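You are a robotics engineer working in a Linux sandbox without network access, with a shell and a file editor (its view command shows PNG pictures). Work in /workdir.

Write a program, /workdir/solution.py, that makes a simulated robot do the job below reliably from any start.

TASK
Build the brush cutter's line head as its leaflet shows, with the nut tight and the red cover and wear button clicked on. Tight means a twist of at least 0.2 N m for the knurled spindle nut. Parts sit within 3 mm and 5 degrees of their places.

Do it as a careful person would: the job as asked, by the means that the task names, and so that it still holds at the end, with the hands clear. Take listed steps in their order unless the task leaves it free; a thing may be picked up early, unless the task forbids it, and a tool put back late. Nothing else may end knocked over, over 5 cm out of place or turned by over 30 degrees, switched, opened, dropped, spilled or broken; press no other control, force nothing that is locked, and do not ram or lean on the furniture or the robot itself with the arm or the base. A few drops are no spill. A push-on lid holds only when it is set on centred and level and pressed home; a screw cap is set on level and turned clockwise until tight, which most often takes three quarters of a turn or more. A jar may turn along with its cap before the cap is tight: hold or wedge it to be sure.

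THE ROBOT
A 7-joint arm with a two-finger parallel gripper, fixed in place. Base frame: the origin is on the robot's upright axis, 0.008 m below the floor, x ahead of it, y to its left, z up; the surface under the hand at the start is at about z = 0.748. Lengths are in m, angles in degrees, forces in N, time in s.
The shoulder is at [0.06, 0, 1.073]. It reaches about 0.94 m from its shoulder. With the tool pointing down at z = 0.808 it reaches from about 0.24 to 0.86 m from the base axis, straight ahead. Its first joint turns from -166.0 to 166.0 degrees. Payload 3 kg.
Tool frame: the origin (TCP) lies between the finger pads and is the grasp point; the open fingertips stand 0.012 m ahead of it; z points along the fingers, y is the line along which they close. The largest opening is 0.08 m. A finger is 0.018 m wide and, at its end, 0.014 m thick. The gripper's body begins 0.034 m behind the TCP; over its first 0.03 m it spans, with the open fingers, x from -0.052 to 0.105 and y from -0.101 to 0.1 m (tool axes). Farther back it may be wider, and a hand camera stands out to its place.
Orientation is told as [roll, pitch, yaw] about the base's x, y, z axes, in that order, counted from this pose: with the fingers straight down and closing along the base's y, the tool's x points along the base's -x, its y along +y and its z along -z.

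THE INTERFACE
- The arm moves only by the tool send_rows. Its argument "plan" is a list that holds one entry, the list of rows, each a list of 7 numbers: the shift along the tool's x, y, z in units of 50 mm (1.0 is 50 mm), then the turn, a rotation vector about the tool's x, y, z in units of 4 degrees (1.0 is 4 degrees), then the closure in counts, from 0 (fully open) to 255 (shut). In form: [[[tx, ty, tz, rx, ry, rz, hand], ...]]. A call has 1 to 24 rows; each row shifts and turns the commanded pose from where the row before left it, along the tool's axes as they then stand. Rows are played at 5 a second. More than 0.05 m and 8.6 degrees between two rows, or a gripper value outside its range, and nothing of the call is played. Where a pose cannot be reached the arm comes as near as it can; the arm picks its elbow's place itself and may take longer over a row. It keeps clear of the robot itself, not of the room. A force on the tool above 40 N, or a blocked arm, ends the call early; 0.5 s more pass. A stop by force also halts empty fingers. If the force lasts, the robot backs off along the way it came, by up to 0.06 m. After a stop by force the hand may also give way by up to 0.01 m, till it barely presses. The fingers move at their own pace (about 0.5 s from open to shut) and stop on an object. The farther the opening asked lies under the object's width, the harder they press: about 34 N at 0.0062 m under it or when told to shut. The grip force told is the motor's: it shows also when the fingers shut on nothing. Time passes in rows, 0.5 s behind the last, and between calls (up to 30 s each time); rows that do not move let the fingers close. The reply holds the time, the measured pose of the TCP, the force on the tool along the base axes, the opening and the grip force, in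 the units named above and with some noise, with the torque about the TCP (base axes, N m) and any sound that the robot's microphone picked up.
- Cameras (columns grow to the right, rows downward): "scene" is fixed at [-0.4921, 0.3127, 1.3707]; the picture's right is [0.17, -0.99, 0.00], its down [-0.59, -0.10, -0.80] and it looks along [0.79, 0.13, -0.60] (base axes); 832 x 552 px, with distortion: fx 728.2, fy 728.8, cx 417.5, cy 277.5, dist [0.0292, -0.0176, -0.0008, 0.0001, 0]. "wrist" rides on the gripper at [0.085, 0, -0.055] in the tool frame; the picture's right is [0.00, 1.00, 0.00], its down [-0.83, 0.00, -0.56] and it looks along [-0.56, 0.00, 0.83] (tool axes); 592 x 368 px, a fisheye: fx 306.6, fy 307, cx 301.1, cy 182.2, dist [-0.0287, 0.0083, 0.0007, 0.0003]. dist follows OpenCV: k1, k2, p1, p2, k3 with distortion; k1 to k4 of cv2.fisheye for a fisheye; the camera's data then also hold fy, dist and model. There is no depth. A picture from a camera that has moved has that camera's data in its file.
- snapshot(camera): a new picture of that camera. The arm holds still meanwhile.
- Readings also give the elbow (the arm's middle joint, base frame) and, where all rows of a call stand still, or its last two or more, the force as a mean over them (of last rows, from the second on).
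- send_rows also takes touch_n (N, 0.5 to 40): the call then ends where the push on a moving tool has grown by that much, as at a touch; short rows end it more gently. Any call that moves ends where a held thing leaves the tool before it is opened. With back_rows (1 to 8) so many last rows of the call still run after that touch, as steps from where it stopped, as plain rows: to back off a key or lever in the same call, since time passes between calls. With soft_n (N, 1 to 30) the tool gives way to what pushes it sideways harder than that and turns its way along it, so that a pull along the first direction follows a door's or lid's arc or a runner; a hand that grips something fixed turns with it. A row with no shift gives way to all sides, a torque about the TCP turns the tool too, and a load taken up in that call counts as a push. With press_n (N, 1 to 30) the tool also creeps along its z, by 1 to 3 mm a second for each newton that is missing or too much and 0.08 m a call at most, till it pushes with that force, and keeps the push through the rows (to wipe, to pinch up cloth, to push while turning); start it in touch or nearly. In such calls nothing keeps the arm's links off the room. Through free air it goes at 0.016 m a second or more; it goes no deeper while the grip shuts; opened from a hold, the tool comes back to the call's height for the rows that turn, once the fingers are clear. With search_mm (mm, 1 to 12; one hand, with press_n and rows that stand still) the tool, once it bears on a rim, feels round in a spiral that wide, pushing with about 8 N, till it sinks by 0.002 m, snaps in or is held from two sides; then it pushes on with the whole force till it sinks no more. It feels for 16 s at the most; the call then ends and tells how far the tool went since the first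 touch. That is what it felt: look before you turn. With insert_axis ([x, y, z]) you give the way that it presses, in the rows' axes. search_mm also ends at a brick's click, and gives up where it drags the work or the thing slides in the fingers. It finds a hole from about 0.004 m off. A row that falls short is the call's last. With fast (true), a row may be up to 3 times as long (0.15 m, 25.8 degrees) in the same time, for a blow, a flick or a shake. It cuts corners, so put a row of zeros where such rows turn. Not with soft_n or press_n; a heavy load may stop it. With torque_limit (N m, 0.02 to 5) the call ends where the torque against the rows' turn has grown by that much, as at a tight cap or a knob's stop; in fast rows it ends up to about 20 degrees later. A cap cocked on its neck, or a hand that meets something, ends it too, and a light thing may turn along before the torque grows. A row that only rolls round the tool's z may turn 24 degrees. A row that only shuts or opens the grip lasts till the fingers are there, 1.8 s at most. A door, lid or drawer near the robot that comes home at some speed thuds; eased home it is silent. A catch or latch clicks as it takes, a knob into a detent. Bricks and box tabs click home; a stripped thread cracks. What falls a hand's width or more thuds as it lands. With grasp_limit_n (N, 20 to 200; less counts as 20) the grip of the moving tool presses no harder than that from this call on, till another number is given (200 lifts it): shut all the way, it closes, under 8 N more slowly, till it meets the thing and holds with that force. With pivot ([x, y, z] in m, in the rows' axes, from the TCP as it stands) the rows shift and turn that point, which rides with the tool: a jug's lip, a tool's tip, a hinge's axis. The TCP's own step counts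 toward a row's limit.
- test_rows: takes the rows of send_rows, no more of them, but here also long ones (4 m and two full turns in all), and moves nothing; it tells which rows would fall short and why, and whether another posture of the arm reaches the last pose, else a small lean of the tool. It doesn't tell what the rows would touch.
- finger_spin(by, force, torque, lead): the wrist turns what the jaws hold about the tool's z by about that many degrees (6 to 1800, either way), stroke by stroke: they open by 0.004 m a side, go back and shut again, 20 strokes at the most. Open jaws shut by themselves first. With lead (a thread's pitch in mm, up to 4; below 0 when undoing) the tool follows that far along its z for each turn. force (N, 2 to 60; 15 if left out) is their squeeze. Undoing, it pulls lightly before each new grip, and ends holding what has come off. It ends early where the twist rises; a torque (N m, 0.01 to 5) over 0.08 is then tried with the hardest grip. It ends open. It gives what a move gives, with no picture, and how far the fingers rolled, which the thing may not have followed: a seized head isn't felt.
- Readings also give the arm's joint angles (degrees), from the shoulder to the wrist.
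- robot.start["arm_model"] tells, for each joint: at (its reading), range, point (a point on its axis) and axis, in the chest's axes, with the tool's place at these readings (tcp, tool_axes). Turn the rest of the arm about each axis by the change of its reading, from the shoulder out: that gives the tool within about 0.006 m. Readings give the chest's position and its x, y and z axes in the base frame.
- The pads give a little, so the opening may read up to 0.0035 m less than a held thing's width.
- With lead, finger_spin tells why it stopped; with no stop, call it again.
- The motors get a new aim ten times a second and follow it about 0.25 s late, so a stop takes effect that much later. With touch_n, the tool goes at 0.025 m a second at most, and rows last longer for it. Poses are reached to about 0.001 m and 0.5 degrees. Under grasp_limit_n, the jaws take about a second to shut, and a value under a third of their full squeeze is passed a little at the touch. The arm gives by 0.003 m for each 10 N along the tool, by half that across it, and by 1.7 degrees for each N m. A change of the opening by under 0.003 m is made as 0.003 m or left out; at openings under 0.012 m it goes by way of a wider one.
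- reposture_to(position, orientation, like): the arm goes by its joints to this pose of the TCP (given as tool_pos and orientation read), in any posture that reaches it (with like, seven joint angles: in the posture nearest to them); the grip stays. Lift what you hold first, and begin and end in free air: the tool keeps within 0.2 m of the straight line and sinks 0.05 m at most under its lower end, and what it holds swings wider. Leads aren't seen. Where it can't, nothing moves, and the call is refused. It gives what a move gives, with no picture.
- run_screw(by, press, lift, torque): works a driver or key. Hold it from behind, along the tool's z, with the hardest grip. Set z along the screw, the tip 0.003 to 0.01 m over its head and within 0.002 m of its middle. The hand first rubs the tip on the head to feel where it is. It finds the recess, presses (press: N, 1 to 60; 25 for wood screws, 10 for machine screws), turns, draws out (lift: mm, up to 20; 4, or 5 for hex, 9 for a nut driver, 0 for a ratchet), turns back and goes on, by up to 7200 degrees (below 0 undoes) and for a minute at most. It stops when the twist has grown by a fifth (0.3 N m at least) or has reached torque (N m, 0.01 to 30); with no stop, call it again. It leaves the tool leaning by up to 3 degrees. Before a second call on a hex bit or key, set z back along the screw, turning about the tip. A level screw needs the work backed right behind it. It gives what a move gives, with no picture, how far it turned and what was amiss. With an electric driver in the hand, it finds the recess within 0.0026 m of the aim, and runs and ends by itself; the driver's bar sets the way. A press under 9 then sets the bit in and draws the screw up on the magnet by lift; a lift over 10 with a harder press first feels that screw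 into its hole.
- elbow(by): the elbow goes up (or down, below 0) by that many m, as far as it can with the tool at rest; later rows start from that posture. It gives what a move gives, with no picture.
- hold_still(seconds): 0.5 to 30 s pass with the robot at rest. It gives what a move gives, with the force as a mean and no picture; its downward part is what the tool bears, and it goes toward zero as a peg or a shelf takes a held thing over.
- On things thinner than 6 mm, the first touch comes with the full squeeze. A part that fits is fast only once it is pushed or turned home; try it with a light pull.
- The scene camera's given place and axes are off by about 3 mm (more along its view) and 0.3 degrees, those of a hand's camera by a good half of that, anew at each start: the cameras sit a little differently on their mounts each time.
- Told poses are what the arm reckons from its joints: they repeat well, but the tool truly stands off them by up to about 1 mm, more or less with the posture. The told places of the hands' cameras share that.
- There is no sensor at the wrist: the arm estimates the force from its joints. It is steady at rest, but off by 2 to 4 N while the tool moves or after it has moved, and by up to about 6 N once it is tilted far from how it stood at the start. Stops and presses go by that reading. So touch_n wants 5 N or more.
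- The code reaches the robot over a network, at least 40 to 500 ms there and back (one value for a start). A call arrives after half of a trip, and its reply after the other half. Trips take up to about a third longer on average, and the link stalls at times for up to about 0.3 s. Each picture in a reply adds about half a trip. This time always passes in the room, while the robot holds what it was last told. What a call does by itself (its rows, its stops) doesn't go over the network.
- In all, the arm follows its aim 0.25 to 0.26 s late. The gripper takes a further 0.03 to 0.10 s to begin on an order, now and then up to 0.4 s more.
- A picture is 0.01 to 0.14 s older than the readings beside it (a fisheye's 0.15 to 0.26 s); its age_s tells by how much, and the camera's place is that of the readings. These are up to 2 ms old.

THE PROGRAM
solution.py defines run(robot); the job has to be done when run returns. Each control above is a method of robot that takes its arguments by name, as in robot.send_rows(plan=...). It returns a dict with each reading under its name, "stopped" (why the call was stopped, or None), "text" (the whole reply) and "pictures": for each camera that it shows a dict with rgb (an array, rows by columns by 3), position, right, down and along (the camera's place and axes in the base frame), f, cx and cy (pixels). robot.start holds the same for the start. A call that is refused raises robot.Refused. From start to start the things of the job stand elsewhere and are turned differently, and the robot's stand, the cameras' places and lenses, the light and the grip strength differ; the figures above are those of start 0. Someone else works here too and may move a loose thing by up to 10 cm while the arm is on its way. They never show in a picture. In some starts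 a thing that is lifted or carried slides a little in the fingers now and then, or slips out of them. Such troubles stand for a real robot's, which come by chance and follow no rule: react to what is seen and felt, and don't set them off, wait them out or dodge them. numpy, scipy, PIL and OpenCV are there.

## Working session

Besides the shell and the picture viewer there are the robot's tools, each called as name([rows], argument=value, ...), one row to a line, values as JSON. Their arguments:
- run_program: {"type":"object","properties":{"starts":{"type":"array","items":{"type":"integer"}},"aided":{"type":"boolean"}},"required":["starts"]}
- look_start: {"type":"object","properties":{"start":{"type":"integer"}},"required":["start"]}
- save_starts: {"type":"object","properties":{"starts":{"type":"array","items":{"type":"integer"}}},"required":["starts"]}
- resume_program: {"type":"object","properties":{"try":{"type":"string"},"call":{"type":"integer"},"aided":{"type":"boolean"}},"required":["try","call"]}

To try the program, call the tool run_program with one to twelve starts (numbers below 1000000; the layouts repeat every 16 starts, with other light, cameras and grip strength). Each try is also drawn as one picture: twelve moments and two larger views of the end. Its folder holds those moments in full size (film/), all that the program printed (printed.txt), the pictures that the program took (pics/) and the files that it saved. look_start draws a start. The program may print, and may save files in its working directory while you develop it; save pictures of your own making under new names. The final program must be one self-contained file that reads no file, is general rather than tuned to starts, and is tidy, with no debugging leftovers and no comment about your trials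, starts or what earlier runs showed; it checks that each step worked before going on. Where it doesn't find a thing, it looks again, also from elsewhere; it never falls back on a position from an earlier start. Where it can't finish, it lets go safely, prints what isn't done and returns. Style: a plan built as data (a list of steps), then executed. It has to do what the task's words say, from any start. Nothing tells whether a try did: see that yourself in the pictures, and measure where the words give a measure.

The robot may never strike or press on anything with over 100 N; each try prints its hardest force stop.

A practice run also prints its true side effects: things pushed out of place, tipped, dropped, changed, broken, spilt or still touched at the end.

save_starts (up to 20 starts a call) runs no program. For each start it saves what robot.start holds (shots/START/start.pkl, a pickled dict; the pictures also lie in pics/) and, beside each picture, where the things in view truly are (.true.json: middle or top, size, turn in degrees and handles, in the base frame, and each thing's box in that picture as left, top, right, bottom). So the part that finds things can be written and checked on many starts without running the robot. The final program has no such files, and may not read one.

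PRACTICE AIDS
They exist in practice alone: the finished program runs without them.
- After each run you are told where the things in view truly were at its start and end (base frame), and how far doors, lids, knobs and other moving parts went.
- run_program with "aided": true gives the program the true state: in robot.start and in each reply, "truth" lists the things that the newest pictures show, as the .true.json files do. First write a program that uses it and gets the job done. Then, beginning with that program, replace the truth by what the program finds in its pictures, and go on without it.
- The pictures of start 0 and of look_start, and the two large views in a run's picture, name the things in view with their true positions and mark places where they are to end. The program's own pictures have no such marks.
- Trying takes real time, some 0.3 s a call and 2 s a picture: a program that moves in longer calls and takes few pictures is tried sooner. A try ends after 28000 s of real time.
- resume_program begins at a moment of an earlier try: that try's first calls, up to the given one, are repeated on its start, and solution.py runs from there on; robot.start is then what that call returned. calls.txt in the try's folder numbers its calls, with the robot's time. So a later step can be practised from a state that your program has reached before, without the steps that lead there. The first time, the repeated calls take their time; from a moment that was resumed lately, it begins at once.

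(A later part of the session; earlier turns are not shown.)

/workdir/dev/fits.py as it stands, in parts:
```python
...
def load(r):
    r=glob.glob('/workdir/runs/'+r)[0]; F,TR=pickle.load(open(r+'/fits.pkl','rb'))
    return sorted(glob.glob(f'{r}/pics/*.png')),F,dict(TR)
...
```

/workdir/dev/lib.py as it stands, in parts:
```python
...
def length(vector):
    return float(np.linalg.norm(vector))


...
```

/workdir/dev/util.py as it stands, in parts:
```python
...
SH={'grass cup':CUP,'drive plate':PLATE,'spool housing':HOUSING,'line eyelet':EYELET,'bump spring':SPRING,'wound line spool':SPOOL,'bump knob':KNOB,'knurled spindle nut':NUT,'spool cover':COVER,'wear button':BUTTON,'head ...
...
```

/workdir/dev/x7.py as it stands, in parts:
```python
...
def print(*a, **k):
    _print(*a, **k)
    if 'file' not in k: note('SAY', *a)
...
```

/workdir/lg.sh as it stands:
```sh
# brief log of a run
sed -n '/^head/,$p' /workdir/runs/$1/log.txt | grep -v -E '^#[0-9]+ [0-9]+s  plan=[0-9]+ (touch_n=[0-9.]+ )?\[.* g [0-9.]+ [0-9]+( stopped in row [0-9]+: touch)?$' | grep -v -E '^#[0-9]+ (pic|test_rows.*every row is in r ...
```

```bash
cd /workdir && cat dev/spy.py; cat dev/t13.py; cat dev/t15.py; cat dev/t16.py; cat dev/ed.py; cat dev/fits.py; cat dev/util.py; cat dev/sum.py; cat dev/x9.py
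```

```text
import pickle, time, traceback
np.set_printoptions(precision=2, suppress=True, linewidth=170)
LOG = open('log.txt', 'w'); FITS = []; TRUTH = []
def note(*a): print(*a, file=LOG, flush=True)
class Spy:
    def __init__(s, r): s.r = r; s.start = r.start; s.Refused = r.Refused; s.n = 0; s.k = 0
    def __getattr__(s, name):
        def call(**kw):
            l = getattr(s.r, name)(**kw); s.n += 1
            o = {k: (len(v[0]) if k == 'plan' else v) for k, v in kw.items()}
            if 'tool_pos' in l:
                extra = [x for x in l['text'].split('\n') if x.split(':')[0] not in ('clock','tool_pos','orientation','force','mean force','ft_torque','finger_gap','gripper_force','joint angles','elbow','chest position','chest axes',"joints allow a turn about the tool's z of")]
                extra = [x.replace("the force on the tool changed by as much as was asked; the commanded pose now lies on the row's line, as far along as the tool got", 'touch') for x in extra]
                extra = [x.split(' (the readings')[0] for x in extra if not x.startswith('stops so far')]
                note('#%d %.0fs' % (s.n, l['clock']), name if name != 'send_rows' else '', ' '.join('%s=%s' % x for x in o.items()), (np.array(l['tool_pos']) * 1000).round(1).tolist(), l['orientation'], 'F', l['force'], 'Tz', l['ft_torque'][2], 'g %.1f %.0f' % (l['finger_gap'] * 1000, l['gripper_force']), *extra)
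            elif name == 'snapshot':
                s.k += 1
                for p in l['pictures'].values(): p['k'] = s.k
                note('#%d pic %d' % (s.n, s.k)); s.truth = l.get('truth'); TRUTH.append((s.k, s.truth))
            else: note('#%d' % s.n, name, l['text'])
            return l
        return call
def shape_name(shape): return next((k for k, v in globals().items() if v is shape), None)
_match = match
def match(shape, pose, views, blur=0.6):
    m = _match(shape, pose, views, blur)
    import sys
    who = sys._getframe(1).f_code.co_name
    FITS.append(dict(shape=shape_name(shape), p=pose.p, R=pose.R, score=m, who=who, views=[(v.picture.get('k', 0), v.pose.p, v.pose.R) for v in views]))
    return m
def dump():
    pickle.dump((FITS, TRUTH), open('fits.pkl', 'wb'))
from util import *
import lib
def fake(run,s):
    class R: start=pickle.load(open(f'/workdir/shots/{s}/start.pkl','rb'))
    f=Fitter(R); F,_=pickle.load(open(f'/workdir/runs/{run}/fits.pkl','rb'))
    h=[x for x in F if x['shape']=='GEAR_HEAD'][-1]; l=[x for x in F if x['shape']=='LEAFLET'][-1]
    f.bench.head=Pose(h['p'],h['R']); f.bench.leaflet=Pose(l['p'],l['R']); f.arm.can_follow=lambda *a:True
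    return f
if __name__=='__main__':
  for s in (): f=fake(f'015_start{s}',s); print(f.bench.head.local(f.bench.leaflet.p),round(f.bench.leaflet.yaw-f.bench.head.yaw), f.bench.head.local(f.arm.shoulder))
  f=fake('015_start2',2); b=f.bench
  cols=[]
  for part,n,lie,yaws in ((FIRST_EYELET,4,STANDING,(0,45)),(FIRST_EYELET,4,ON_SIDE,(0,45)),(BUMP_SPRING,6,ON_SIDE,(0,90)),(WEAR_BUTTON,10,STANDING,(0,))):
    b.fitted={x.part:f.seat_of(x) for x in LEAFLET_ORDER[2:n]}; rows=[]
    for y in range(150,-100,-15):
        r=''
        for x in range(-105,1,10):
            p=b.head.apply((x,y,0))
            if b.room((p+3*UP)[None])<part.shape.radius-2: r+='#'; continue
            k=0
            for yaw in yaws:
                pose=part.shape.resting(p,b.head.R@turn(UP*yaw)@turn(lie))
                k+=not any(np.isfinite(f.rated(g,part).cost) for rise in (4,0) for lean in LEANS[::-1] for g in grasps(part,pose,lean,rise))
            r+=str(k) if k else '.'
        rows.append(r)
    cols.append(rows)
  for y,*r in zip(range(150,-100,-15),*cols): print('%4d'%y,*r,sep='   ')
# collect examinations with truth
from fits import *
D=[]
for r in sorted(glob.glob('/workdir/runs/0*/fits.pkl')):
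    r=r.split('/')[-2]
    if r<'013': continue
    files,F,TR=load(r); seen=set()
    G=[f for f in F if f['shape']=='GEAR_HEAD']
    if not G: continue
    head=Pose(G[-1]['p'],G[-1]['R'])
    for l in open(f'/workdir/runs/{r}/log.txt'):
        if l.startswith('EXAMINE') and ('eyelet' in l or 'spring' in l):
            k=int(l.split()[3]); pt=head.apply([float(x) for x in l.split('[')[1].split(']')[0].split()])
            f=[f for f in F if f['views'][-1][0]==k][0]; name='line eyelet' if 'eyelet' in l else 'bump spring'
            t=[x for x in TR[k] if length(np.array(x['centre'])*1000-pt)<16]
            lab='none' if not t else t[0]['name'].split()[-1] if t[0]['name']!=name else 'stand' if t[0]['tilt']%180<10 else 'face' if t[0]['centre'][2]*1000-head.p[2]<7 else 'edge'
            D.append((r,k,name,lab,np.array([*pt[:2],head.p[2]]),[(getview(files,*v).picture,v[1],v[2]) for v in f['views']]))
pickle.dump(D,open('/tmp/exam.pkl','wb')); 
import collections; print(collections.Counter((d[2],d[3]) for d in D))
from util import *
import lib,collections
from multiprocessing import Pool
D=[d for d in pickle.load(open('/tmp/exam.pkl','rb')) if d[2]=='line eyelet']
def mk(e,hx=2.6,h=18.4,hy=8.4): return Shape([Prism(0, h, hx=hx, hy=5.5, edges=e)] + [Prism(0, h, hx=1.2, hy=hy, x=x) for x in (-3.7, 3.7)],spacing=1.0, keyed=True, marks=[bore_mark(x, 9.5, 2.7) for x in (-4.9, 4.9)])
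def one(d):
    V=[]
    for pic,p,R in d[5]: v=View(pic); v.pose=Pose(p,R); V.append(v)
    out=[]
    for lie in (STANDING,ON_SIDE,ON_END):
        pose=fit_resting(EYELET,lie,d[4],V,10); row=[match(EYELET,pose,V)]
        for S in SS: row.append(np.mean([fit_near(S,pose,[v],grid(2,.4),ON_BENCH,(-6,-3,0,3,6))[0] for v in V]))
        out.append(row)
    return np.array(out).T
SS=[mk('top'),mk('top foot')]
R=Pool(2).map(one,D)
for m in range(len(SS)+1):
    print('method',m)
    for lab in sorted({d[3] for d in D}):
        A=np.array([r[m] for r,d in zip(R,D) if d[3]==lab])
        if lab in('stand','face','edge'):
            i=('stand','face','edge').index(lab); mar=A[:,i]-np.delete(A,i,1).max(1)
            print('  ',lab,len(A),'score',np.sort(A[:,i])[:5],'med %.2f'%np.median(A[:,i]),'margin',np.sort(mar)[:5],'med %.2f'%np.median(mar))
        else: print('  ',lab,len(A),np.sort(A.max(1))[::-1][:5])
def sub(path,a,b):
    path='/workdir/'+path; s=open(path).read(); assert a in s,(path,a); open(path,'w').write(s.replace(a,b))
def cut(path,a,b,new):
    path='/workdir/'+path; s=open(path).read(); i=s.index(a); j=s.index(b,i) if b else len(s); open(path,'w').write(s[:i]+new+s[j:])
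# usage: fits.py RUN SHAPE[,SHAPE] [who] : overlays of logged fits
from util import *
import lib
def load(r):
    r=glob.glob('/workdir/runs/'+r)[0]; F,TR=pickle.load(open(r+'/fits.pkl','rb'))
    return sorted(glob.glob(f'{r}/pics/*.png')),F,dict(TR)
def getview(files,k,p=None,R=None):
    j=json.load(open(files[k+1][:-3]+'json')); j['rgb']=cv2.imread(files[k+1])[...,::-1]; j.setdefault('f',j.get('fx')); j['k']=k
    v=View(j)
    if p is not None: v.pose=Pose(p,R)
    return v
if __name__=='__main__':
    files,F,TR=load(sys.argv[1]); T=[]; seen={}
    for f in F:
        if f['shape'] in sys.argv[2].split(',') and (f['who'] in sys.argv[3].split(',') if len(sys.argv)>3 else f['who']!='find_standing'):
            seen[f['views'][-1][0],f['shape']]=f
    for (k,s),f in list(seen.items())[:24]:
        T.append(overlay(getview(files,*f['views'][-1]),getattr(lib,s),Pose(f['p'],f['R']),size=300,pad=1.5,text='%d %s %.2f'%(k,f['who'],f['score'])))
    montage(T,6)
import sys,pickle,json,glob,time; sys.path.insert(0,'/workdir/dev')
from lib import *
np.set_printoptions(precision=2,suppress=True,linewidth=170)
SH={'grass cup':CUP,'drive plate':PLATE,'spool housing':HOUSING,'line eyelet':EYELET,'bump spring':SPRING,'wound line spool':SPOOL,'bump knob':KNOB,'knurled spindle nut':NUT,'spool cover':COVER,'wear button':BUTTON,'head':GEAR_HEAD}
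def overlay(view,shape,pose,size=360,pad=1.25,text='',dots=True):
    pts,uv,n=view.edges(shape,pose)
    al=view.project(pose.apply(shape.points))
    c=(al.max(0)+al.min(0))/2; h=(al.max(0)-al.min(0)).max()/2*pad; s=size/2/h
    M=np.array([[-s,0,size/2+s*c[0]],[0,-s,size/2+s*c[1]]])
    if view.picture['model']!='fisheye': M=np.array([[s,0,size/2-s*c[0]],[0,s,size/2-s*c[1]]])
    im=cv2.warpAffine(view.rgb[...,::-1].copy(),M,(size,size),flags=cv2.INTER_CUBIC)
    im=(255*(im/255)**.7).astype('uint8')
    if dots:
      for q in uv@M[:,:2].T+M[:,2]: cv2.circle(im,(int(q[0]*16),int(q[1]*16)),12,(255,255,0),-1,cv2.LINE_AA,4)
    cv2.putText(im,text,(3,14),0,.45,(0,0,255),1,cv2.LINE_AA)
    return im
def montage(T,n,path='/workdir/pics/a.png'):
    T=list(T)+[np.zeros_like(T[0])]*(-len(T)%n)
    cv2.imwrite(path,np.vstack([np.hstack(T[i:i+n]) for i in range(0,len(T),n)]))
def joint(items,mount,reaches=(8,6,4,3,2,2,2),ms=(2,2,2,.2,.2,.2)):
    # items: [shape,pose,views]
    for reach in reaches:
        A=[];b=[];w=[];n=len(items)
        for i,(s,p,V) in enumerate(items):
            for v in V:
                v.remount(mount); r,o,ww=edge_equations(s,p,v,reach)
                a=np.zeros((len(o),6*n+6)); a[:,6*i:6*i+6]=r[:,:6]; a[:,-6:]=r[:,6:]; A.append(a);b.append(o);w.append(ww)
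        x=robust_solve(np.vstack(A),np.concatenate(b),np.concatenate(w),reach,[10,10,10,1e-3,1e-3,5]*n+list(ms),np.r_[np.zeros(6*n),mount])
        mount=mount+x[-6:]
        for i,it in enumerate(items): it[1]=it[1].nudged(x[6*i:6*i+6])
    for s,p,V in items:
        for v in V: v.remount(mount)
    return mount
def dims(s,obs,reach=2.5):
    # obs: list of (pose, view); per-edge outward and height offsets
    for pi,pr in enumerate(s.prisms):
        for z,word in ((pr.z0,'foot'),(pr.z1,'top'),(None,'side')):
            if word not in pr.edges: continue
            A=[];b=[];w=[]
            for p,v in obs:
                pts,uv,n=v.edges(s,p)
                if not len(pts): continue
                q=pts-[pr.x,pr.y,0]; r=np.hypot(q[:,0],q[:,1])
                zz=(abs(q[:,2]-z)<1e-6) if z is not None else (q[:,2]>pr.z0+.1)&(q[:,2]<pr.z1-.1)
                ins=(abs(q[:,0])<pr.hx+1e-6)&(abs(q[:,1])<pr.hy+1e-6)&(r<pr.r+1e-6)
                onr=abs(r-pr.radius(q[:,2]))<1e-6; onx=abs(abs(q[:,0])-pr.hx)<1e-6; ony=abs(abs(q[:,1])-pr.hy)<1e-6
                k=zz&ins&(onr|onx|ony)
                if not k.any(): continue
                D=[q*[1,1,0]/(r[:,None]+1e-9)*onr[:,None],np.sign(q)*[1,0,0]*onx[:,None],np.sign(q)*[0,1,0]*ony[:,None],np.tile(UP,(len(q),1))]
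                a=np.array([((v.project(p.apply(pts+.01*d))-uv)*n).sum(1)/.01 for d in D]).T
                o,ww=v.nearest_edges(uv,n,reach); A.append(a[k]);b.append(o[k]);w.append(ww[k])
            if not A: continue
            A,b,w=np.vstack(A),np.concatenate(b),np.concatenate(w)
            x=robust_solve(A,b,w,reach,[2]*4,np.zeros(4)); e=b-A@x
            print('   prism %d %-4s z=%s r=%.1f hx=%.1f hy=%.1f: dr,dx,dy,dz'%(pi,word,z,pr.radius(z or pr.z0),pr.hx%999,pr.hy%999),x,'n',len(b),'w %.2f mad %.2f'%(w.mean(),np.median(abs(e[w>.2])) if (w>.2).any() else -1))
def truth(s):
    return [t for t in json.load(open(f'/workdir/shots/{s}/pics/000_scene.true.json'))['things'] if t['name'] in SH]
def survey(path):
    d=pickle.load(open(path+'/survey.pkl','rb'))
    b=Bench(); b.head=Pose(*d['head']); b.leaflet=Pose(*d['leaflet'])
    return b,[View(p,d['mount'],[(fingers(80),Pose(pp,R))]) for p,pp,R in d['views']]
# one-line summaries of runs
import glob,re,sys
for r in sorted(glob.glob('/workdir/runs/'+sys.argv[1]+'*'),key=lambda r:int(r.split('start')[1])):
    out=[];n=0;prev=''
    for l in open(r+'/log.txt'):
        w=l.split()
        if l.startswith('TAKE'):
            if n>1: out.append('p%d'%n)
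            n=0; m=re.search(r'tilt (\d+) lean (-?\d+)',l); out.append(l[5:].split(' [')[0].split()[-1][:3]+('/t'+m[1] if m[1]!='0' else '')+('/l'+m[2] if m[2]!='0' else ''))
        if l.startswith('  over'): n+=1
        if l.startswith('INSPECT'):
            if n>1: out.append('p%d'%n)
            n=0
        if l.startswith('  slip'):
            z=float(re.findall(r'-?\d+\.?\d*',l)[4])
            if abs(z)>1.2: out.append('slid%.1f'%z)
        if l.startswith('  twist'): out.append('T'+w[1])
        if l.startswith('DROP'): out.append('DROP'+re.sub(' +',' ',l[l.index('['):].strip()))
        if l.startswith('  UNKNOWN'): out.append('U:'+l[10:].split(' [')[0].split()[-1][:3]+re.sub(' +',' ',l[l.index('['):].strip()))
        if l.startswith('SEARCH'): out.append('S')
        if l.startswith('SAY Try') or l.startswith('SAY Put'): out.append('!'+l.split(': ')[1][:22].strip()+'!')
        if 'passed its limit' in l: out.append('FORCE'+w[0])
        if l.startswith('Traceback'): out.append('CRASH')
    print(r.split('start')[1]+':',*out)
_set_on = Fitter.set_on
def set_on(self, fitting, seat):
    if fitting.aside:
        arm = self.arm; lead = fitting.entry - fitting.height
        self.carry(self.over_seat(seat, lead + 18)); self.check_hold()
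        top = self.over_seat(seat, lead + 1.5); arm.move(top); self.snapshot()
        for dx in (-1.5, -.75, 0, .75, 1.5):
            for dy in np.arange(-1.8, 1.9, .3):
                arm.move(top.shifted(seat.R @ (dx, dy, 0)))
                arm.feel(-5 * UP, force=5, step=1)
                p = seat.local((arm.pose @ self.hold.pose).p)
                note('PECK', fitting.part.name[0], dx, round(dy, 1), *p.round(2), *arm.force)
                arm.move(Pose([*arm.aim.p[:2], top.p[2]], arm.aim.R))
    _set_on(self, fitting, seat)
Fitter.set_on = set_on
_plan = build_plan
def build_plan(): return _plan()[:-5]
```

```bash
cd /workdir && python3 dev/sum.py 019; python3 - <<'E'
import pickle, numpy as np
s=pickle.load(open('shots/0/start.pkl','rb'))
print(s.keys())
import pprint; pprint.pprint(s['arm_model'])
E
```

```text
7: cup pla hou nut T0.33 p2 eye eye p2 spr spo kno cov !it slipped out of the! DROP[281. 34. 44.] S U:cov[280. 36. 10.] tilt 0 pic 71 cov but
8: cup !it slipped out of the! DROP[-211. 14. 44.] S U:cup[-210. 13. 6.] tilt 0 pic 26 cup slid3.2 pla eye hou nut T0.62 eye p2 eye spr spo kno cov !it slipped out of the! DROP[ 42. -96. 170.] S U:cov[ 43. -111. 10.] tilt 0 pic 80 cov but
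9: cup pla hou nut T0.36 eye p2 eye spr !it slipped out of the! DROP[ -81. -105. 44.] S U:spr[ -86. -114. 10.] tilt 0 pic 58 spr spo kno cov but
10: cup p5 pla spr hou nut T0.42 S eye/t90/l33 eye slid1.4 !it does not go down on! p45 eye eye S U:eye[-160. 63. 8.] tilt 90 pic 73 !it is nowhere to be se! S U:eye[-160. 63. 8.] tilt 90 pic 116 U:eye[-267. -186. 9.] tilt 0 pic 116 eye S !it is nowhere to be se! S !it is nowhere to be se! S !it is nowhere to be se! S !it is nowhere to be se! S !it is nowhere to be se! S !it is nowhere to be se! S !it is nowhere to be se!
11: cup pla eye/l12 hou nut T0.31 eye eye/l36 eye !it slipped out of the! DROP[-12. 5. 115.] S U:eye[-143. 11. 6.] tilt 90 pic 55 eye/t90 !it slipped out of the! DROP[-159. 5. 49.] S U:eye[-132. -17. 9.] tilt 90 pic 74 U:but[154. -84. 8.] tilt 0 pic 74 eye/t90 !it slipped out of the! DROP[-146. -62. 52.] S U:eye[-151. -18. 10.] tilt 0 pic 81 U:but[154. -84. 8.] tilt 0 pic 81 eye eye spr spo kno cov but S U:but[154. -84. 8.] tilt 0 pic 114 but
12: cup pla slid1.2 hou nut/l12 nut T0.37 eye p3 eye spr !it slipped out of the! DROP[ 60. -106. 44.] S spr spo kno cov but
13: cup pla hou nut T0.32 eye p3 eye p2 spr spo kno cov but
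14: cup pla hou nut T0.31 eye p7 !the fingers cannot get! !the fingers cannot get! eye/l-24 eye spr slid1.6 spo kno cov/l12 cov but/l36 !the arm met something! but/l-36 !the arm met something! but/l-36 !the arm met something! but/l36 !the arm met something! but/l-36 !the arm met something! but/l-36 !the arm met something! !the fingers cannot get!
dict_keys(['stopped', 'text', 'clock', 'tool_pos', 'orientation', 'force', 'ft_torque', 'finger_gap', 'gripper_force', 'joint angles', 'elbow', 'chest position', 'chest axes', 'pictures', 'arm_model'])
{'at': [66.67, -9.0, 19.64, 121.19, 3.24, 67.33, 84.75],
 'axis': [[0.0, 0.0, 1.0],
          [-0.9182, 0.3961, 0.0],
          [-0.0619, -0.1436, 0.9877],
          [-0.9963, 0.0682, -0.0525],
          [0.0832, 0.9189, -0.3856],
          [-0.9959, 0.0901, -0.0004],
          [0.0003, -0.0003, -1.0]],
 'point': [[0.06, 0.0, 0.0],
           [0.06, 0.0, 0.0],
           [0.0404, -0.0454, 0.3121],
           [0.0454, 0.0361, 0.3243],
           [0.0755, 0.421, 0.2522],
           [0.0755, 0.421, 0.2522],
           [0.0835, 0.5086, 0.1452]],
 'range': [[-164.0, 164.0],
           [-99.0, 99.0],
           [-164.0, 164.0],
           [6.0, 174.0],
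           [-164.0, 164.0],
           [-33.0, 179.0],
           [-209.0, 119.0]],
 'slides': [False, False, False, False, False, False, False],
 'tcp': [0.0835, 0.5086, 0.0452],
 'tool_axes': [[-1.0, -0.0014, -0.0003],
               [-0.0014, 1.0, -0.0003],
               [0.0003, -0.0003, -1.0]]}
```

View /workdir/runs/019_start14/film.png

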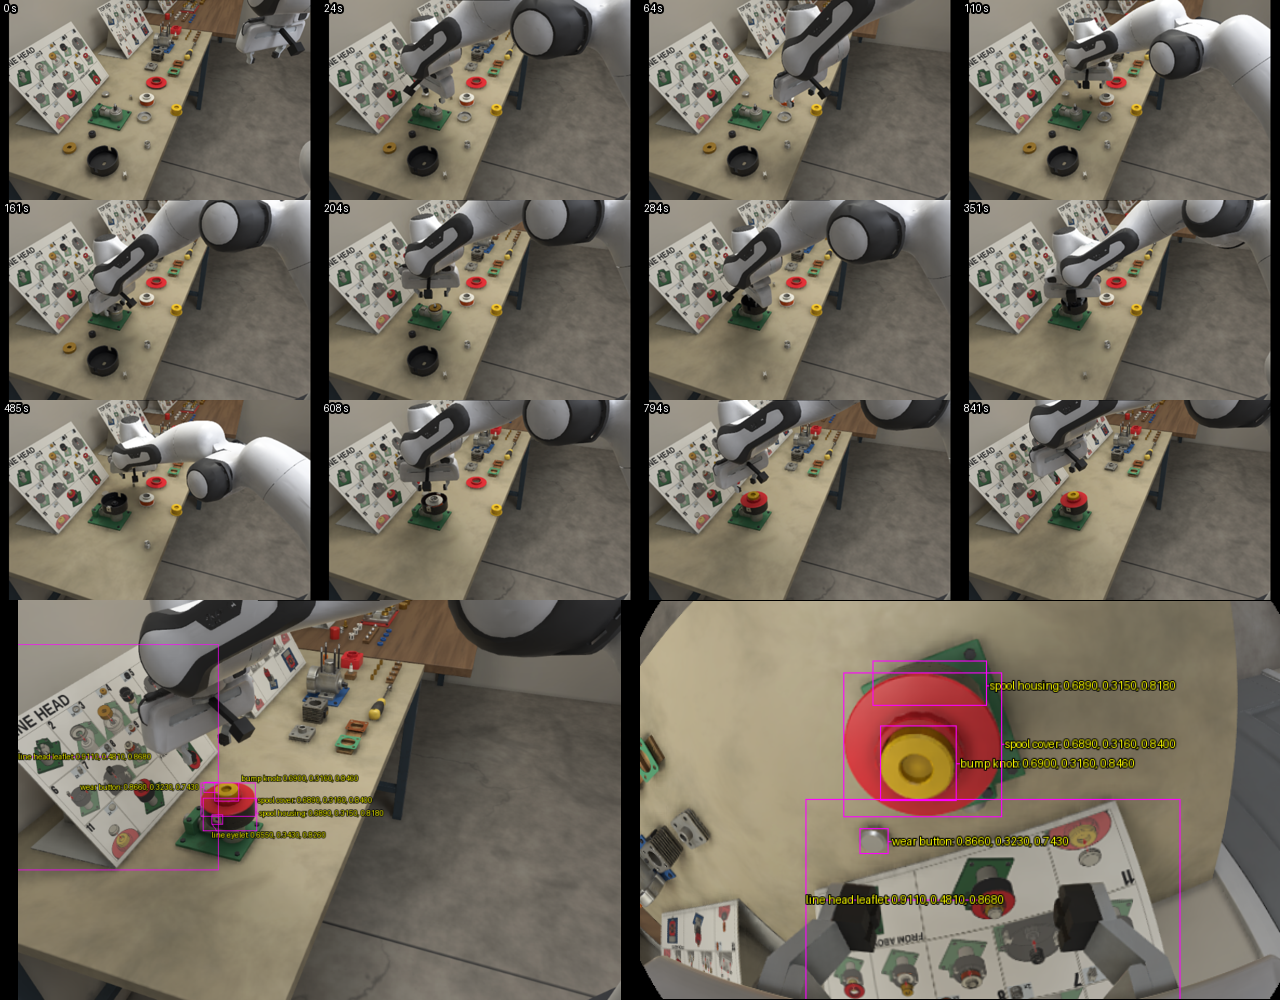

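```bash
cd /workdir && sh lg.sh 019_start14 | sed -n '/TAKE wear/,$p' | head -30; grep -n "TAKE" runs/019_start14/log.txt | cut -c1-150; head -5 runs/019_start14/calls.txt | cut -c1-300; cat runs/019_start14/printed.txt
```

```text
TAKE wear button [130. 120.  -0.] tilt 0 lean 36 twist 8 w 33 cost 51
#410 705s  plan=2 [866.2, 324.0, 786.6] [-0.1, -35.5, 30.2] F [-3.1, -2.3, -0.6] Tz 0.11 g 48.9 0 the forearm leant on something, up to 43 N stopped in row 2: the arm was blocked (forearm on something outside); the commanded pose is now the measured one
SAY Trying to fit the wear button: the arm met something on its way.
#411 706s  plan=1 [866.3, 324.1, 786.8] [-0.1, -35.6, 30.2] F [-3.0, -2.1, -0.8] Tz 0.1 g 55.0 0 the forearm leant on something, up to 10 N
#412 708s  plan=4 [865.8, 323.8, 830.3] [-0.1, -35.5, 30.2] F [-2.1, -1.0, 0.7] Tz -0.03 g 55.0 0 the forearm leant on something, up to 8 N
TAKE wear button [130. 122.  -0.] tilt 0 lean -36 twist 188 w 33 cost 67
#417 720s  plan=2 [865.1, 318.6, 808.3] [-0.3, 36.6, -150.5] F [-1.3, -0.2, -0.5] Tz -0.15 g 48.9 0 the forearm leant on something, up to 94 N stopped in row 2: the arm was blocked; the commanded pose is now the measured one
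SAY Trying to fit the wear button: the arm met something on its way.
TAKE wear button [130. 121.  -0.] tilt 0 lean -36 twist 158 w 33 cost 102
#437 756s  plan=2 [868.8, 324.1, 811.5] [-0.5, 36.5, 179.6] F [-1.7, -0.3, -1.1] Tz -0.02 g 48.9 0 the forearm leant on something, up to 53 N hardest press of base, trunk or arm so far: 37 N stopped in row 2: the arm was blocked (forearm on something outside); the commanded pose is now the measured one
SAY Trying to fit the wear button: the arm met something on its way.
#438 758s  plan=1 [868.1, 324.0, 811.2] [-0.4, 36.5, 179.6] F [-2.3, -1.1, -1.6] Tz 0.08 g 55.0 0 the forearm leant on something, up to 41 N hardest press of base, trunk or arm so far: 37 N stopped in row 1: the arm was blocked; the commanded pose is now the measured one
#439 759s  plan=4 [868.1, 323.6, 856.4] [-0.5, 36.5, 179.6] F [-4.5, -0.7, -0.7] Tz -0.05 g 55.0 0 hardest press of base, trunk or arm so far: 37 N
TAKE wear button [130. 121.  -0.] tilt 0 lean 36 twist 8 w 33 cost 109
#441 766s  plan=24 [865.0, 324.3, 809.8] [-0.3, -36.0, 30.1] F [-2.8, -0.8, -1.0] Tz -0.07 g 48.9 0 hardest press of base, trunk or arm so far: 37 N
#442 767s  plan=2 [864.9, 324.3, 809.9] [-0.3, -36.0, 30.1] F [-2.7, -0.9, -0.7] Tz -0.08 g 48.9 0 hardest press of base, trunk or arm so far: 37 N
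#444 769s  plan=2 [863.9, 323.2, 803.5] [-0.3, -36.0, 30.1] F [-2.1, -1.6, -0.8] Tz 0.07 g 48.9 0 the forearm leant on something, up to 29 N hardest press of base, trunk or arm so far: 37 N stopped in row 2: the arm was blocked (forearm on something outside); the commanded pose is now the measured one
SAY Trying to fit the wear button: the arm met something on its way.
#445 770s  plan=1 [863.9, 323.4, 803.7] [-0.3, -36.1, 30.1] F [-1.8, -1.5, -0.6] Tz 0.09 g 55.0 0 hardest press of base, trunk or arm so far: 37 N
#446 771s  plan=4 [863.5, 323.1, 848.1] [-0.3, -36.1, 30.1] F [-3.0, -1.9, -0.3] Tz 0.01 g 55.0 0 hardest press of base, trunk or arm so far: 37 N
#447 775s  plan=13 [544.1, 508.6, 919.8] [-0.2, 0.0, 46.5] F [1.5, 0.5, -0.5] Tz 0.0 g 55.0 0 hardest press of base, trunk or arm so far: 37 N
#449 778s  plan=9 [386.9, 327.4, 920.8] [0.0, 0.0, 45.0] F [-0.2, -0.5, 0.5] Tz -0.01 g 55.0 0 hardest press of base, trunk or arm so far: 37 N
#451 780s  plan=8 [531.0, 188.6, 920.7] [0.2, 0.1, 21.6] F [0.1, 0.3, 0.3] Tz 0.05 g 55.0 0 hardest press of base, trunk or arm so far: 37 N
#453 783s  plan=8 [693.5, 66.5, 920.6] [0.0, 0.1, 5.9] F [-0.1, -1.3, 0.7] Tz 0.08 g 55.0 0 hardest press of base, trunk or arm so far: 37 N
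#455 786s  plan=8 [818.8, 200.0, 921.1] [-0.2, -0.2, 14.8] F [-1.7, -0.6, -0.2] Tz 0.01 g 55.0 0 hardest press of base, trunk or arm so far: 37 N
#457 788s  plan=8 [671.7, 339.4, 920.8] [-0.1, -0.1, 29.1] F [-1.7, -0.4, 1.8] Tz 0.09 g 55.0 0 hardest press of base, trunk or arm so far: 37 N
TAKE wear button [130. 121.  -0.] tilt 0 lean -36 twist 188 w 33 cost 128
#460 800s  plan=24 [857.8, 324.1, 920.8] [-4.9, 34.3, -158.7] F [-2.7, -0.5, -0.4] Tz -0.11 g 48.9 0 hardest press of base, trunk or arm so far: 37 N
#461 802s  plan=6 [864.8, 324.1, 809.1] [-0.2, 36.1, -150.1] F [-1.9, -0.3, -0.7] Tz -0.08 g 48.9 0 hardest press of base, trunk or arm so far: 37 N
#463 803s  plan=2 [868.0, 322.7, 797.1] [-0.2, 36.3, -150.2] F [-1.4, -1.4, 0.3] Tz 0.1 g 48.9 0 the forearm leant on something, up to 40 N hardest press of base, trunk or arm so far: 37 N stopped in row 2: the arm was blocked (forearm on something outside); the commanded pose is now the measured one
70:TAKE grass cup [  42. -102.   -0.] tilt 0 lean 0 twist 0 w 57 cost 0
95:TAKE drive plate [-191.   84.    0.] tilt 0 lean 0 twist -84 w 44 cost 11
119:TAKE spool housing [-208.  -59.   -0.] tilt 0 lean 0 twist -37 w 4 cost 7
143:TAKE spindle nut [-109.   45.   -0.] tilt 0 lean 0 twist -56 w 25 cost 6
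257:TAKE first eyelet [-231. -146.    0.] tilt 0 lean 0 twist -48 w 10 cost 9
322:TAKE second eyelet [237.  29.   0.] tilt 0 lean -24 twist 155 w 10 cost 39
339:TAKE second eyelet [ 200. -160.   -0.] tilt 0 lean 0 twist 45 w 10 cost 10
363:TAKE bump spring [ -93. -167.   -0.] tilt 0 lean 0 twist 1 w 22 cost 0
387:TAKE line spool [140. -74.  -0.] tilt 0 lean 0 twist -24 w 36 cost 2
412:TAKE bump knob [ 119. -214.    0.] tilt 0 lean 0 twist 2 w 42 cost 0
436:TAKE spool cover [293. -65.   0.] tilt 0 lean 12 twist -5 w 53 cost 13
453:TAKE spool cover [ 200. -160.   -0.] tilt 0 lean 0 twist 5 w 53 cost 0
480:TAKE wear button [130. 120.  -0.] tilt 0 lean 36 twist 8 w 33 cost 51
488:TAKE wear button [130. 122.  -0.] tilt 0 lean -36 twist 188 w 33 cost 67
510:TAKE wear button [130. 121.  -0.] tilt 0 lean -36 twist 158 w 33 cost 102
519:TAKE wear button [130. 121.  -0.] tilt 0 lean 36 twist 8 w 33 cost 109
540:TAKE wear button [130. 121.  -0.] tilt 0 lean -36 twist 188 w 33 cost 128
549:TAKE wear button [130. 121.  -0.] tilt 0 lean -36 twist 158 w 33 cost 144
1 6.2 s send_rows
2 6.4 s snapshot
3 12.6 s send_rows
4 14.0 s send_rows
5 14.2 s snapshot
Trying to fit the second eyelet: the fingers cannot get at it.
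Trying to fit the second eyelet: the fingers cannot get at it.
Trying to fit the wear button: the arm met something on its way.
Trying to fit the wear button: the arm met something on its way.
Trying to fit the wear button: the arm met something on its way.
Trying to fit the wear button: the arm met something on its way.
Trying to fit the wear button: the arm met something on its way.
Trying to fit the wear button: the arm met something on its way.
Trying to fit the wear button: the fingers cannot get at it.
Not done: fit the wear button.
```

```bash
cd /workdir/dev && python3 - <<'E'
from util import *
# where parts start in the head frame, over the layouts
for s in range(16):
    T=json.load(open(f'/workdir/shots/{s}/pics/000_scene.true.json'))['things']
    st=pickle.load(open(f'/workdir/shots/{s}/start.pkl','rb'))
    names=[t['name'] for t in T]
    if s==0: print(names); print(T[0])
    out=[]
    for t in T:
        if t['name'] in SH:
            c=np.array(t.get('centre',t.get('top')))*1000
            out.append('%s %.0f'%(t['name'].split()[-1][:3],length(c[:2]-[60,0])))
    print(s,*out)
E
```

```text
['grass cup', 'drive plate', 'spool housing', 'line eyelet', 'line eyelet', 'bump spring', 'wound line spool', 'bump knob', 'knurled spindle nut', 'spool cover', 'wear button']
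{'name': 'grass cup', 'centre': [0.238, 0.379, 0.754], 'size': [0.058, 0.058, 0.012], 'yaw': 17.0, 'tilt': 0, 'foot_top_z': [0.748, 0.76], 'box': [440, 298, 485, 333]}
0 cup 419 pla 662 hou 453 eye 675 eye 752 spr 565 spo 553 kno 581 nut 415 cov 677 but 598
1 cup 365 pla 582 hou 586 eye 601 eye 454 spr 488 spo 555 kno 629 nut 356 cov 729 but 639
2 cup 476 pla 702 hou 500 eye 630 eye 501 spr 670 spo 573 kno 518 nut 462 cov 809 but 648
3 cup 558 pla 401 hou 454 eye 712 eye 823 spr 669 spo 499 kno 522 nut 674 cov 728 but 650
4 cup 461 pla 418 hou 568 eye 665 eye 687 spr 469 spo 577 kno 732 nut 710 cov 789 but 522
5 cup 444 pla 720 hou 548 eye 632 eye 497 spr 574 spo 556 kno 412 nut 491 cov 659 but 636
6 cup 434 pla 488 hou 608 eye 759 eye 469 spr 486 spo 707 kno 517 nut 632 cov 720 but 510
7 cup 475 pla 496 hou 630 eye 540 eye 581 spr 576 spo 648 kno 662 nut 729 cov 769 but 744
8 cup 553 pla 374 hou 432 eye 717 eye 631 spr 696 spo 574 kno 597 nut 706 cov 485 but 612
9 cup 519 pla 621 hou 478 eye 415 eye 767 spr 485 spo 643 kno 510 nut 549 cov 766 but 599
10 cup 481 pla 389 hou 553 eye 515 eye 302 spr 623 spo 500 kno 645 nut 395 cov 779 but 627
11 cup 640 pla 725 hou 478 eye 495 eye 771 spr 587 spo 739 kno 521 nut 381 cov 683 but 487
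12 cup 613 pla 728 hou 615 eye 493 eye 447 spr 506 spo 561 kno 468 nut 803 cov 711 but 625
13 cup 468 pla 439 hou 484 eye 671 eye 511 spr 718 spo 609 kno 633 nut 591 cov 736 but 547
14 cup 630 pla 738 hou 593 eye 505 eye 771 spr 513 spo 707 kno 585 nut 712 cov 813 but 868
15 cup 587 pla 510 hou 652 eye 580 eye 787 spr 754 spo 748 kno 537 nut 506 cov 680 but 663
```

```bash
cd /workdir && awk '/TAKE second eyelet .*tilt 90/{n=16} n>0{print; n--}' runs/019_start11/log.txt | cut -c1-260; python3 - <<'E'
import glob,collections
S=collections.defaultdict(list)
for f in glob.glob('/workdir/runs/01[789]*/log.txt'):
    for l in open(f):
        if l.startswith('TAKE'): n=l[5:].split(' [')[0].split()[-1]+(' t' if 'tilt 0' not in l else '')
        if l.startswith('  bias'): S[n].append(float(l.split()[2]))
        if l.startswith('  slip'): S[n+' (carried)'].append(float(l.split()[2]))
for k,v in sorted(S.items()): v=sorted(v); print(k,len(v),v[:5],v[len(v)//2])
E
```

```text
TAKE second eyelet [-153.   13.    5.] tilt 90 lean 0 twist -85 w 17 cost 8
#283 492s  plan=21 [121.7, 542.6, 812.9] [0.2, 0.1, -1.2] F [0.0, -1.4, 2.0] Tz 0.0 g 32.9 0
#284 pic 58
#285 493s  plan=2 [122.0, 542.4, 774.6] [-0.3, 0.0, -0.1] F [0.4, -0.1, 2.8] Tz 0.08 g 32.9 0
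#286 495s  plan=6 touch_n=8 [122.3, 542.6, 757.8] [-0.4, -0.1, -0.1] F [-0.6, -0.7, 2.8] Tz 0.04 g 32.9 0
#287 496s  plan=1 [122.3, 542.7, 758.0] [-0.3, -0.1, -0.1] F [-0.5, -0.7, 2.8] Tz 0.05 g 16.1 38
#288 pic 59
  bias 59 0.63 [-0.69  0.12  0.3  -0.    0.05  0.  ] true [-0.6 -0.7 -0.7] 90
#289 test_rows every row is in reach
#290 499s  plan=5 [122.1, 542.2, 802.4] [-0.3, 0.0, -0.1] F [1.3, -0.4, 1.4] Tz 0.09 g 16.1 39
#291 500s  plan=9 [113.7, 542.9, 802.0] [-0.2, -0.1, 27.0] F [-0.2, -1.6, 2.3] Tz 0.03 g 0.0 30 stopped in row 4: the held thing left the tool; the commanded pose is now the measured one
SAY Trying to fit the second eyelet: it slipped out of the fingers.
DROP second eyelet [-159.    5.   49.]
#292 501s  plan=1 [113.9, 542.9, 802.0] [-0.2, -0.1, 26.9] F [0.5, -0.7, 1.8] Tz 0.02 g 6.0 0
#293 503s  plan=4 [113.9, 542.2, 846.4] [-0.2, -0.1, 26.9] F [0.6, -1.0, 2.8] Tz 0.05 g 6.0 0
#294 506s  plan=13 [30.8, 583.0, 929.4] [-0.1, 0.2, 92.7] F [1.8, -0.4, 1.4] Tz 0.0 g 6.0 0
TAKE second eyelet [-142.  -14.    8.] tilt 90 lean 0 twist -101 w 10 cost 10
#329 586s  plan=24 [131.9, 510.1, 812.5] [0.1, 0.2, -18.7] F [1.5, -2.3, 3.3] Tz 0.07 g 26.0 0
#330 587s  plan=1 [131.9, 510.1, 812.6] [0.1, 0.2, -18.6] F [1.5, -2.3, 3.5] Tz 0.09 g 26.0 0
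#331 pic 77
#332 588s  plan=2 [131.7, 511.4, 781.1] [-0.2, 0.0, -17.4] F [1.5, -0.2, 3.0] Tz 0.11 g 26.0 0
#333 591s  plan=8 touch_n=8 [132.2, 511.1, 758.2] [-0.2, 0.0, -17.4] F [1.1, -1.4, 1.9] Tz 0.1 g 26.0 0
#334 592s  plan=1 [132.2, 511.1, 758.4] [-0.2, 0.0, -17.4] F [1.1, -1.1, 2.1] Tz 0.1 g 9.4 39
#335 pic 78
  bias 78 0.55 [-0.22  0.65  0.24 -0.   -0.03  0.  ] true [-1.1  0.6 -0.2] 90
#336 test_rows every row is in reach
#337 594s  plan=5 [131.5, 511.4, 802.6] [0.0, 0.0, -17.3] F [1.5, 0.3, 0.5] Tz 0.01 g 9.4 39
#338 598s  plan=24 [104.3, 485.1, 802.0] [-0.3, -0.3, 110.5] F [1.3, -0.8, 1.7] Tz 0.11 g 0.0 30 stopped in row 18: the held thing left the tool; the commanded pose is now the measured one
SAY Trying to fit the second eyelet: it slipped out of the fingers.
DROP second eyelet [-146.  -62.   52.]
#339 599s  plan=1 [104.2, 484.8, 802.1] [-0.3, -0.3, 110.5] F [1.6, 0.5, 1.4] Tz 0.05 g 6.0 0
#340 600s  plan=4 [103.9, 484.8, 846.9] [-0.3, -0.3, 110.5] F [-0.3, -0.3, 1.5] Tz 0.07 g 6.0 0
button 7 [0.83, 0.84, 0.84, 0.85, 0.94] 0.85
button (carried) 6 [0.78, 0.81, 0.84, 0.86, 0.86] 0.86
cover 10 [0.71, 0.71, 0.73, 0.75, 0.75] 0.76
cover (carried) 7 [0.65, 0.65, 0.68, 0.69, 0.7] 0.69
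cup 12 [0.64, 0.66, 0.67, 0.67, 0.68] 0.68
cup (carried) 11 [0.54, 0.54, 0.55, 0.57, 0.57] 0.59
eyelet 33 [0.21, 0.25, 0.55, 0.57, 0.58] 0.64
eyelet (carried) 32 [0.29, 0.51, 0.54, 0.55, 0.55] 0.61
eyelet t 3 [0.29, 0.55, 0.63] 0.55
housing 12 [0.63, 0.64, 0.67, 0.7, 0.71] 0.72
housing (carried) 11 [0.66, 0.66, 0.67, 0.69, 0.7] 0.72
knob 7 [0.62, 0.63, 0.66, 0.66, 0.69] 0.66
knob (carried) 7 [0.59, 0.61, 0.63, 0.63, 0.64] 0.63
nut 12 [0.62, 0.62, 0.63, 0.65, 0.66] 0.67
nut (carried) 11 [0.49, 0.5, 0.5, 0.51, 0.51] 0.52
plate 11 [0.85, 0.94, 0.94, 0.94, 0.95] 0.95
plate (carried) 11 [0.83, 0.83, 0.85, 0.85, 0.87] 0.87
spool 8 [0.61, 0.63, 0.63, 0.64, 0.65] 0.65
spool (carried) 7 [0.62, 0.64, 0.65, 0.65, 0.67] 0.65
spring 10 [0.34, 0.38, 0.4, 0.42, 0.43] 0.43
spring (carried) 7 [0.41, 0.43, 0.48, 0.49, 0.49] 0.49
```

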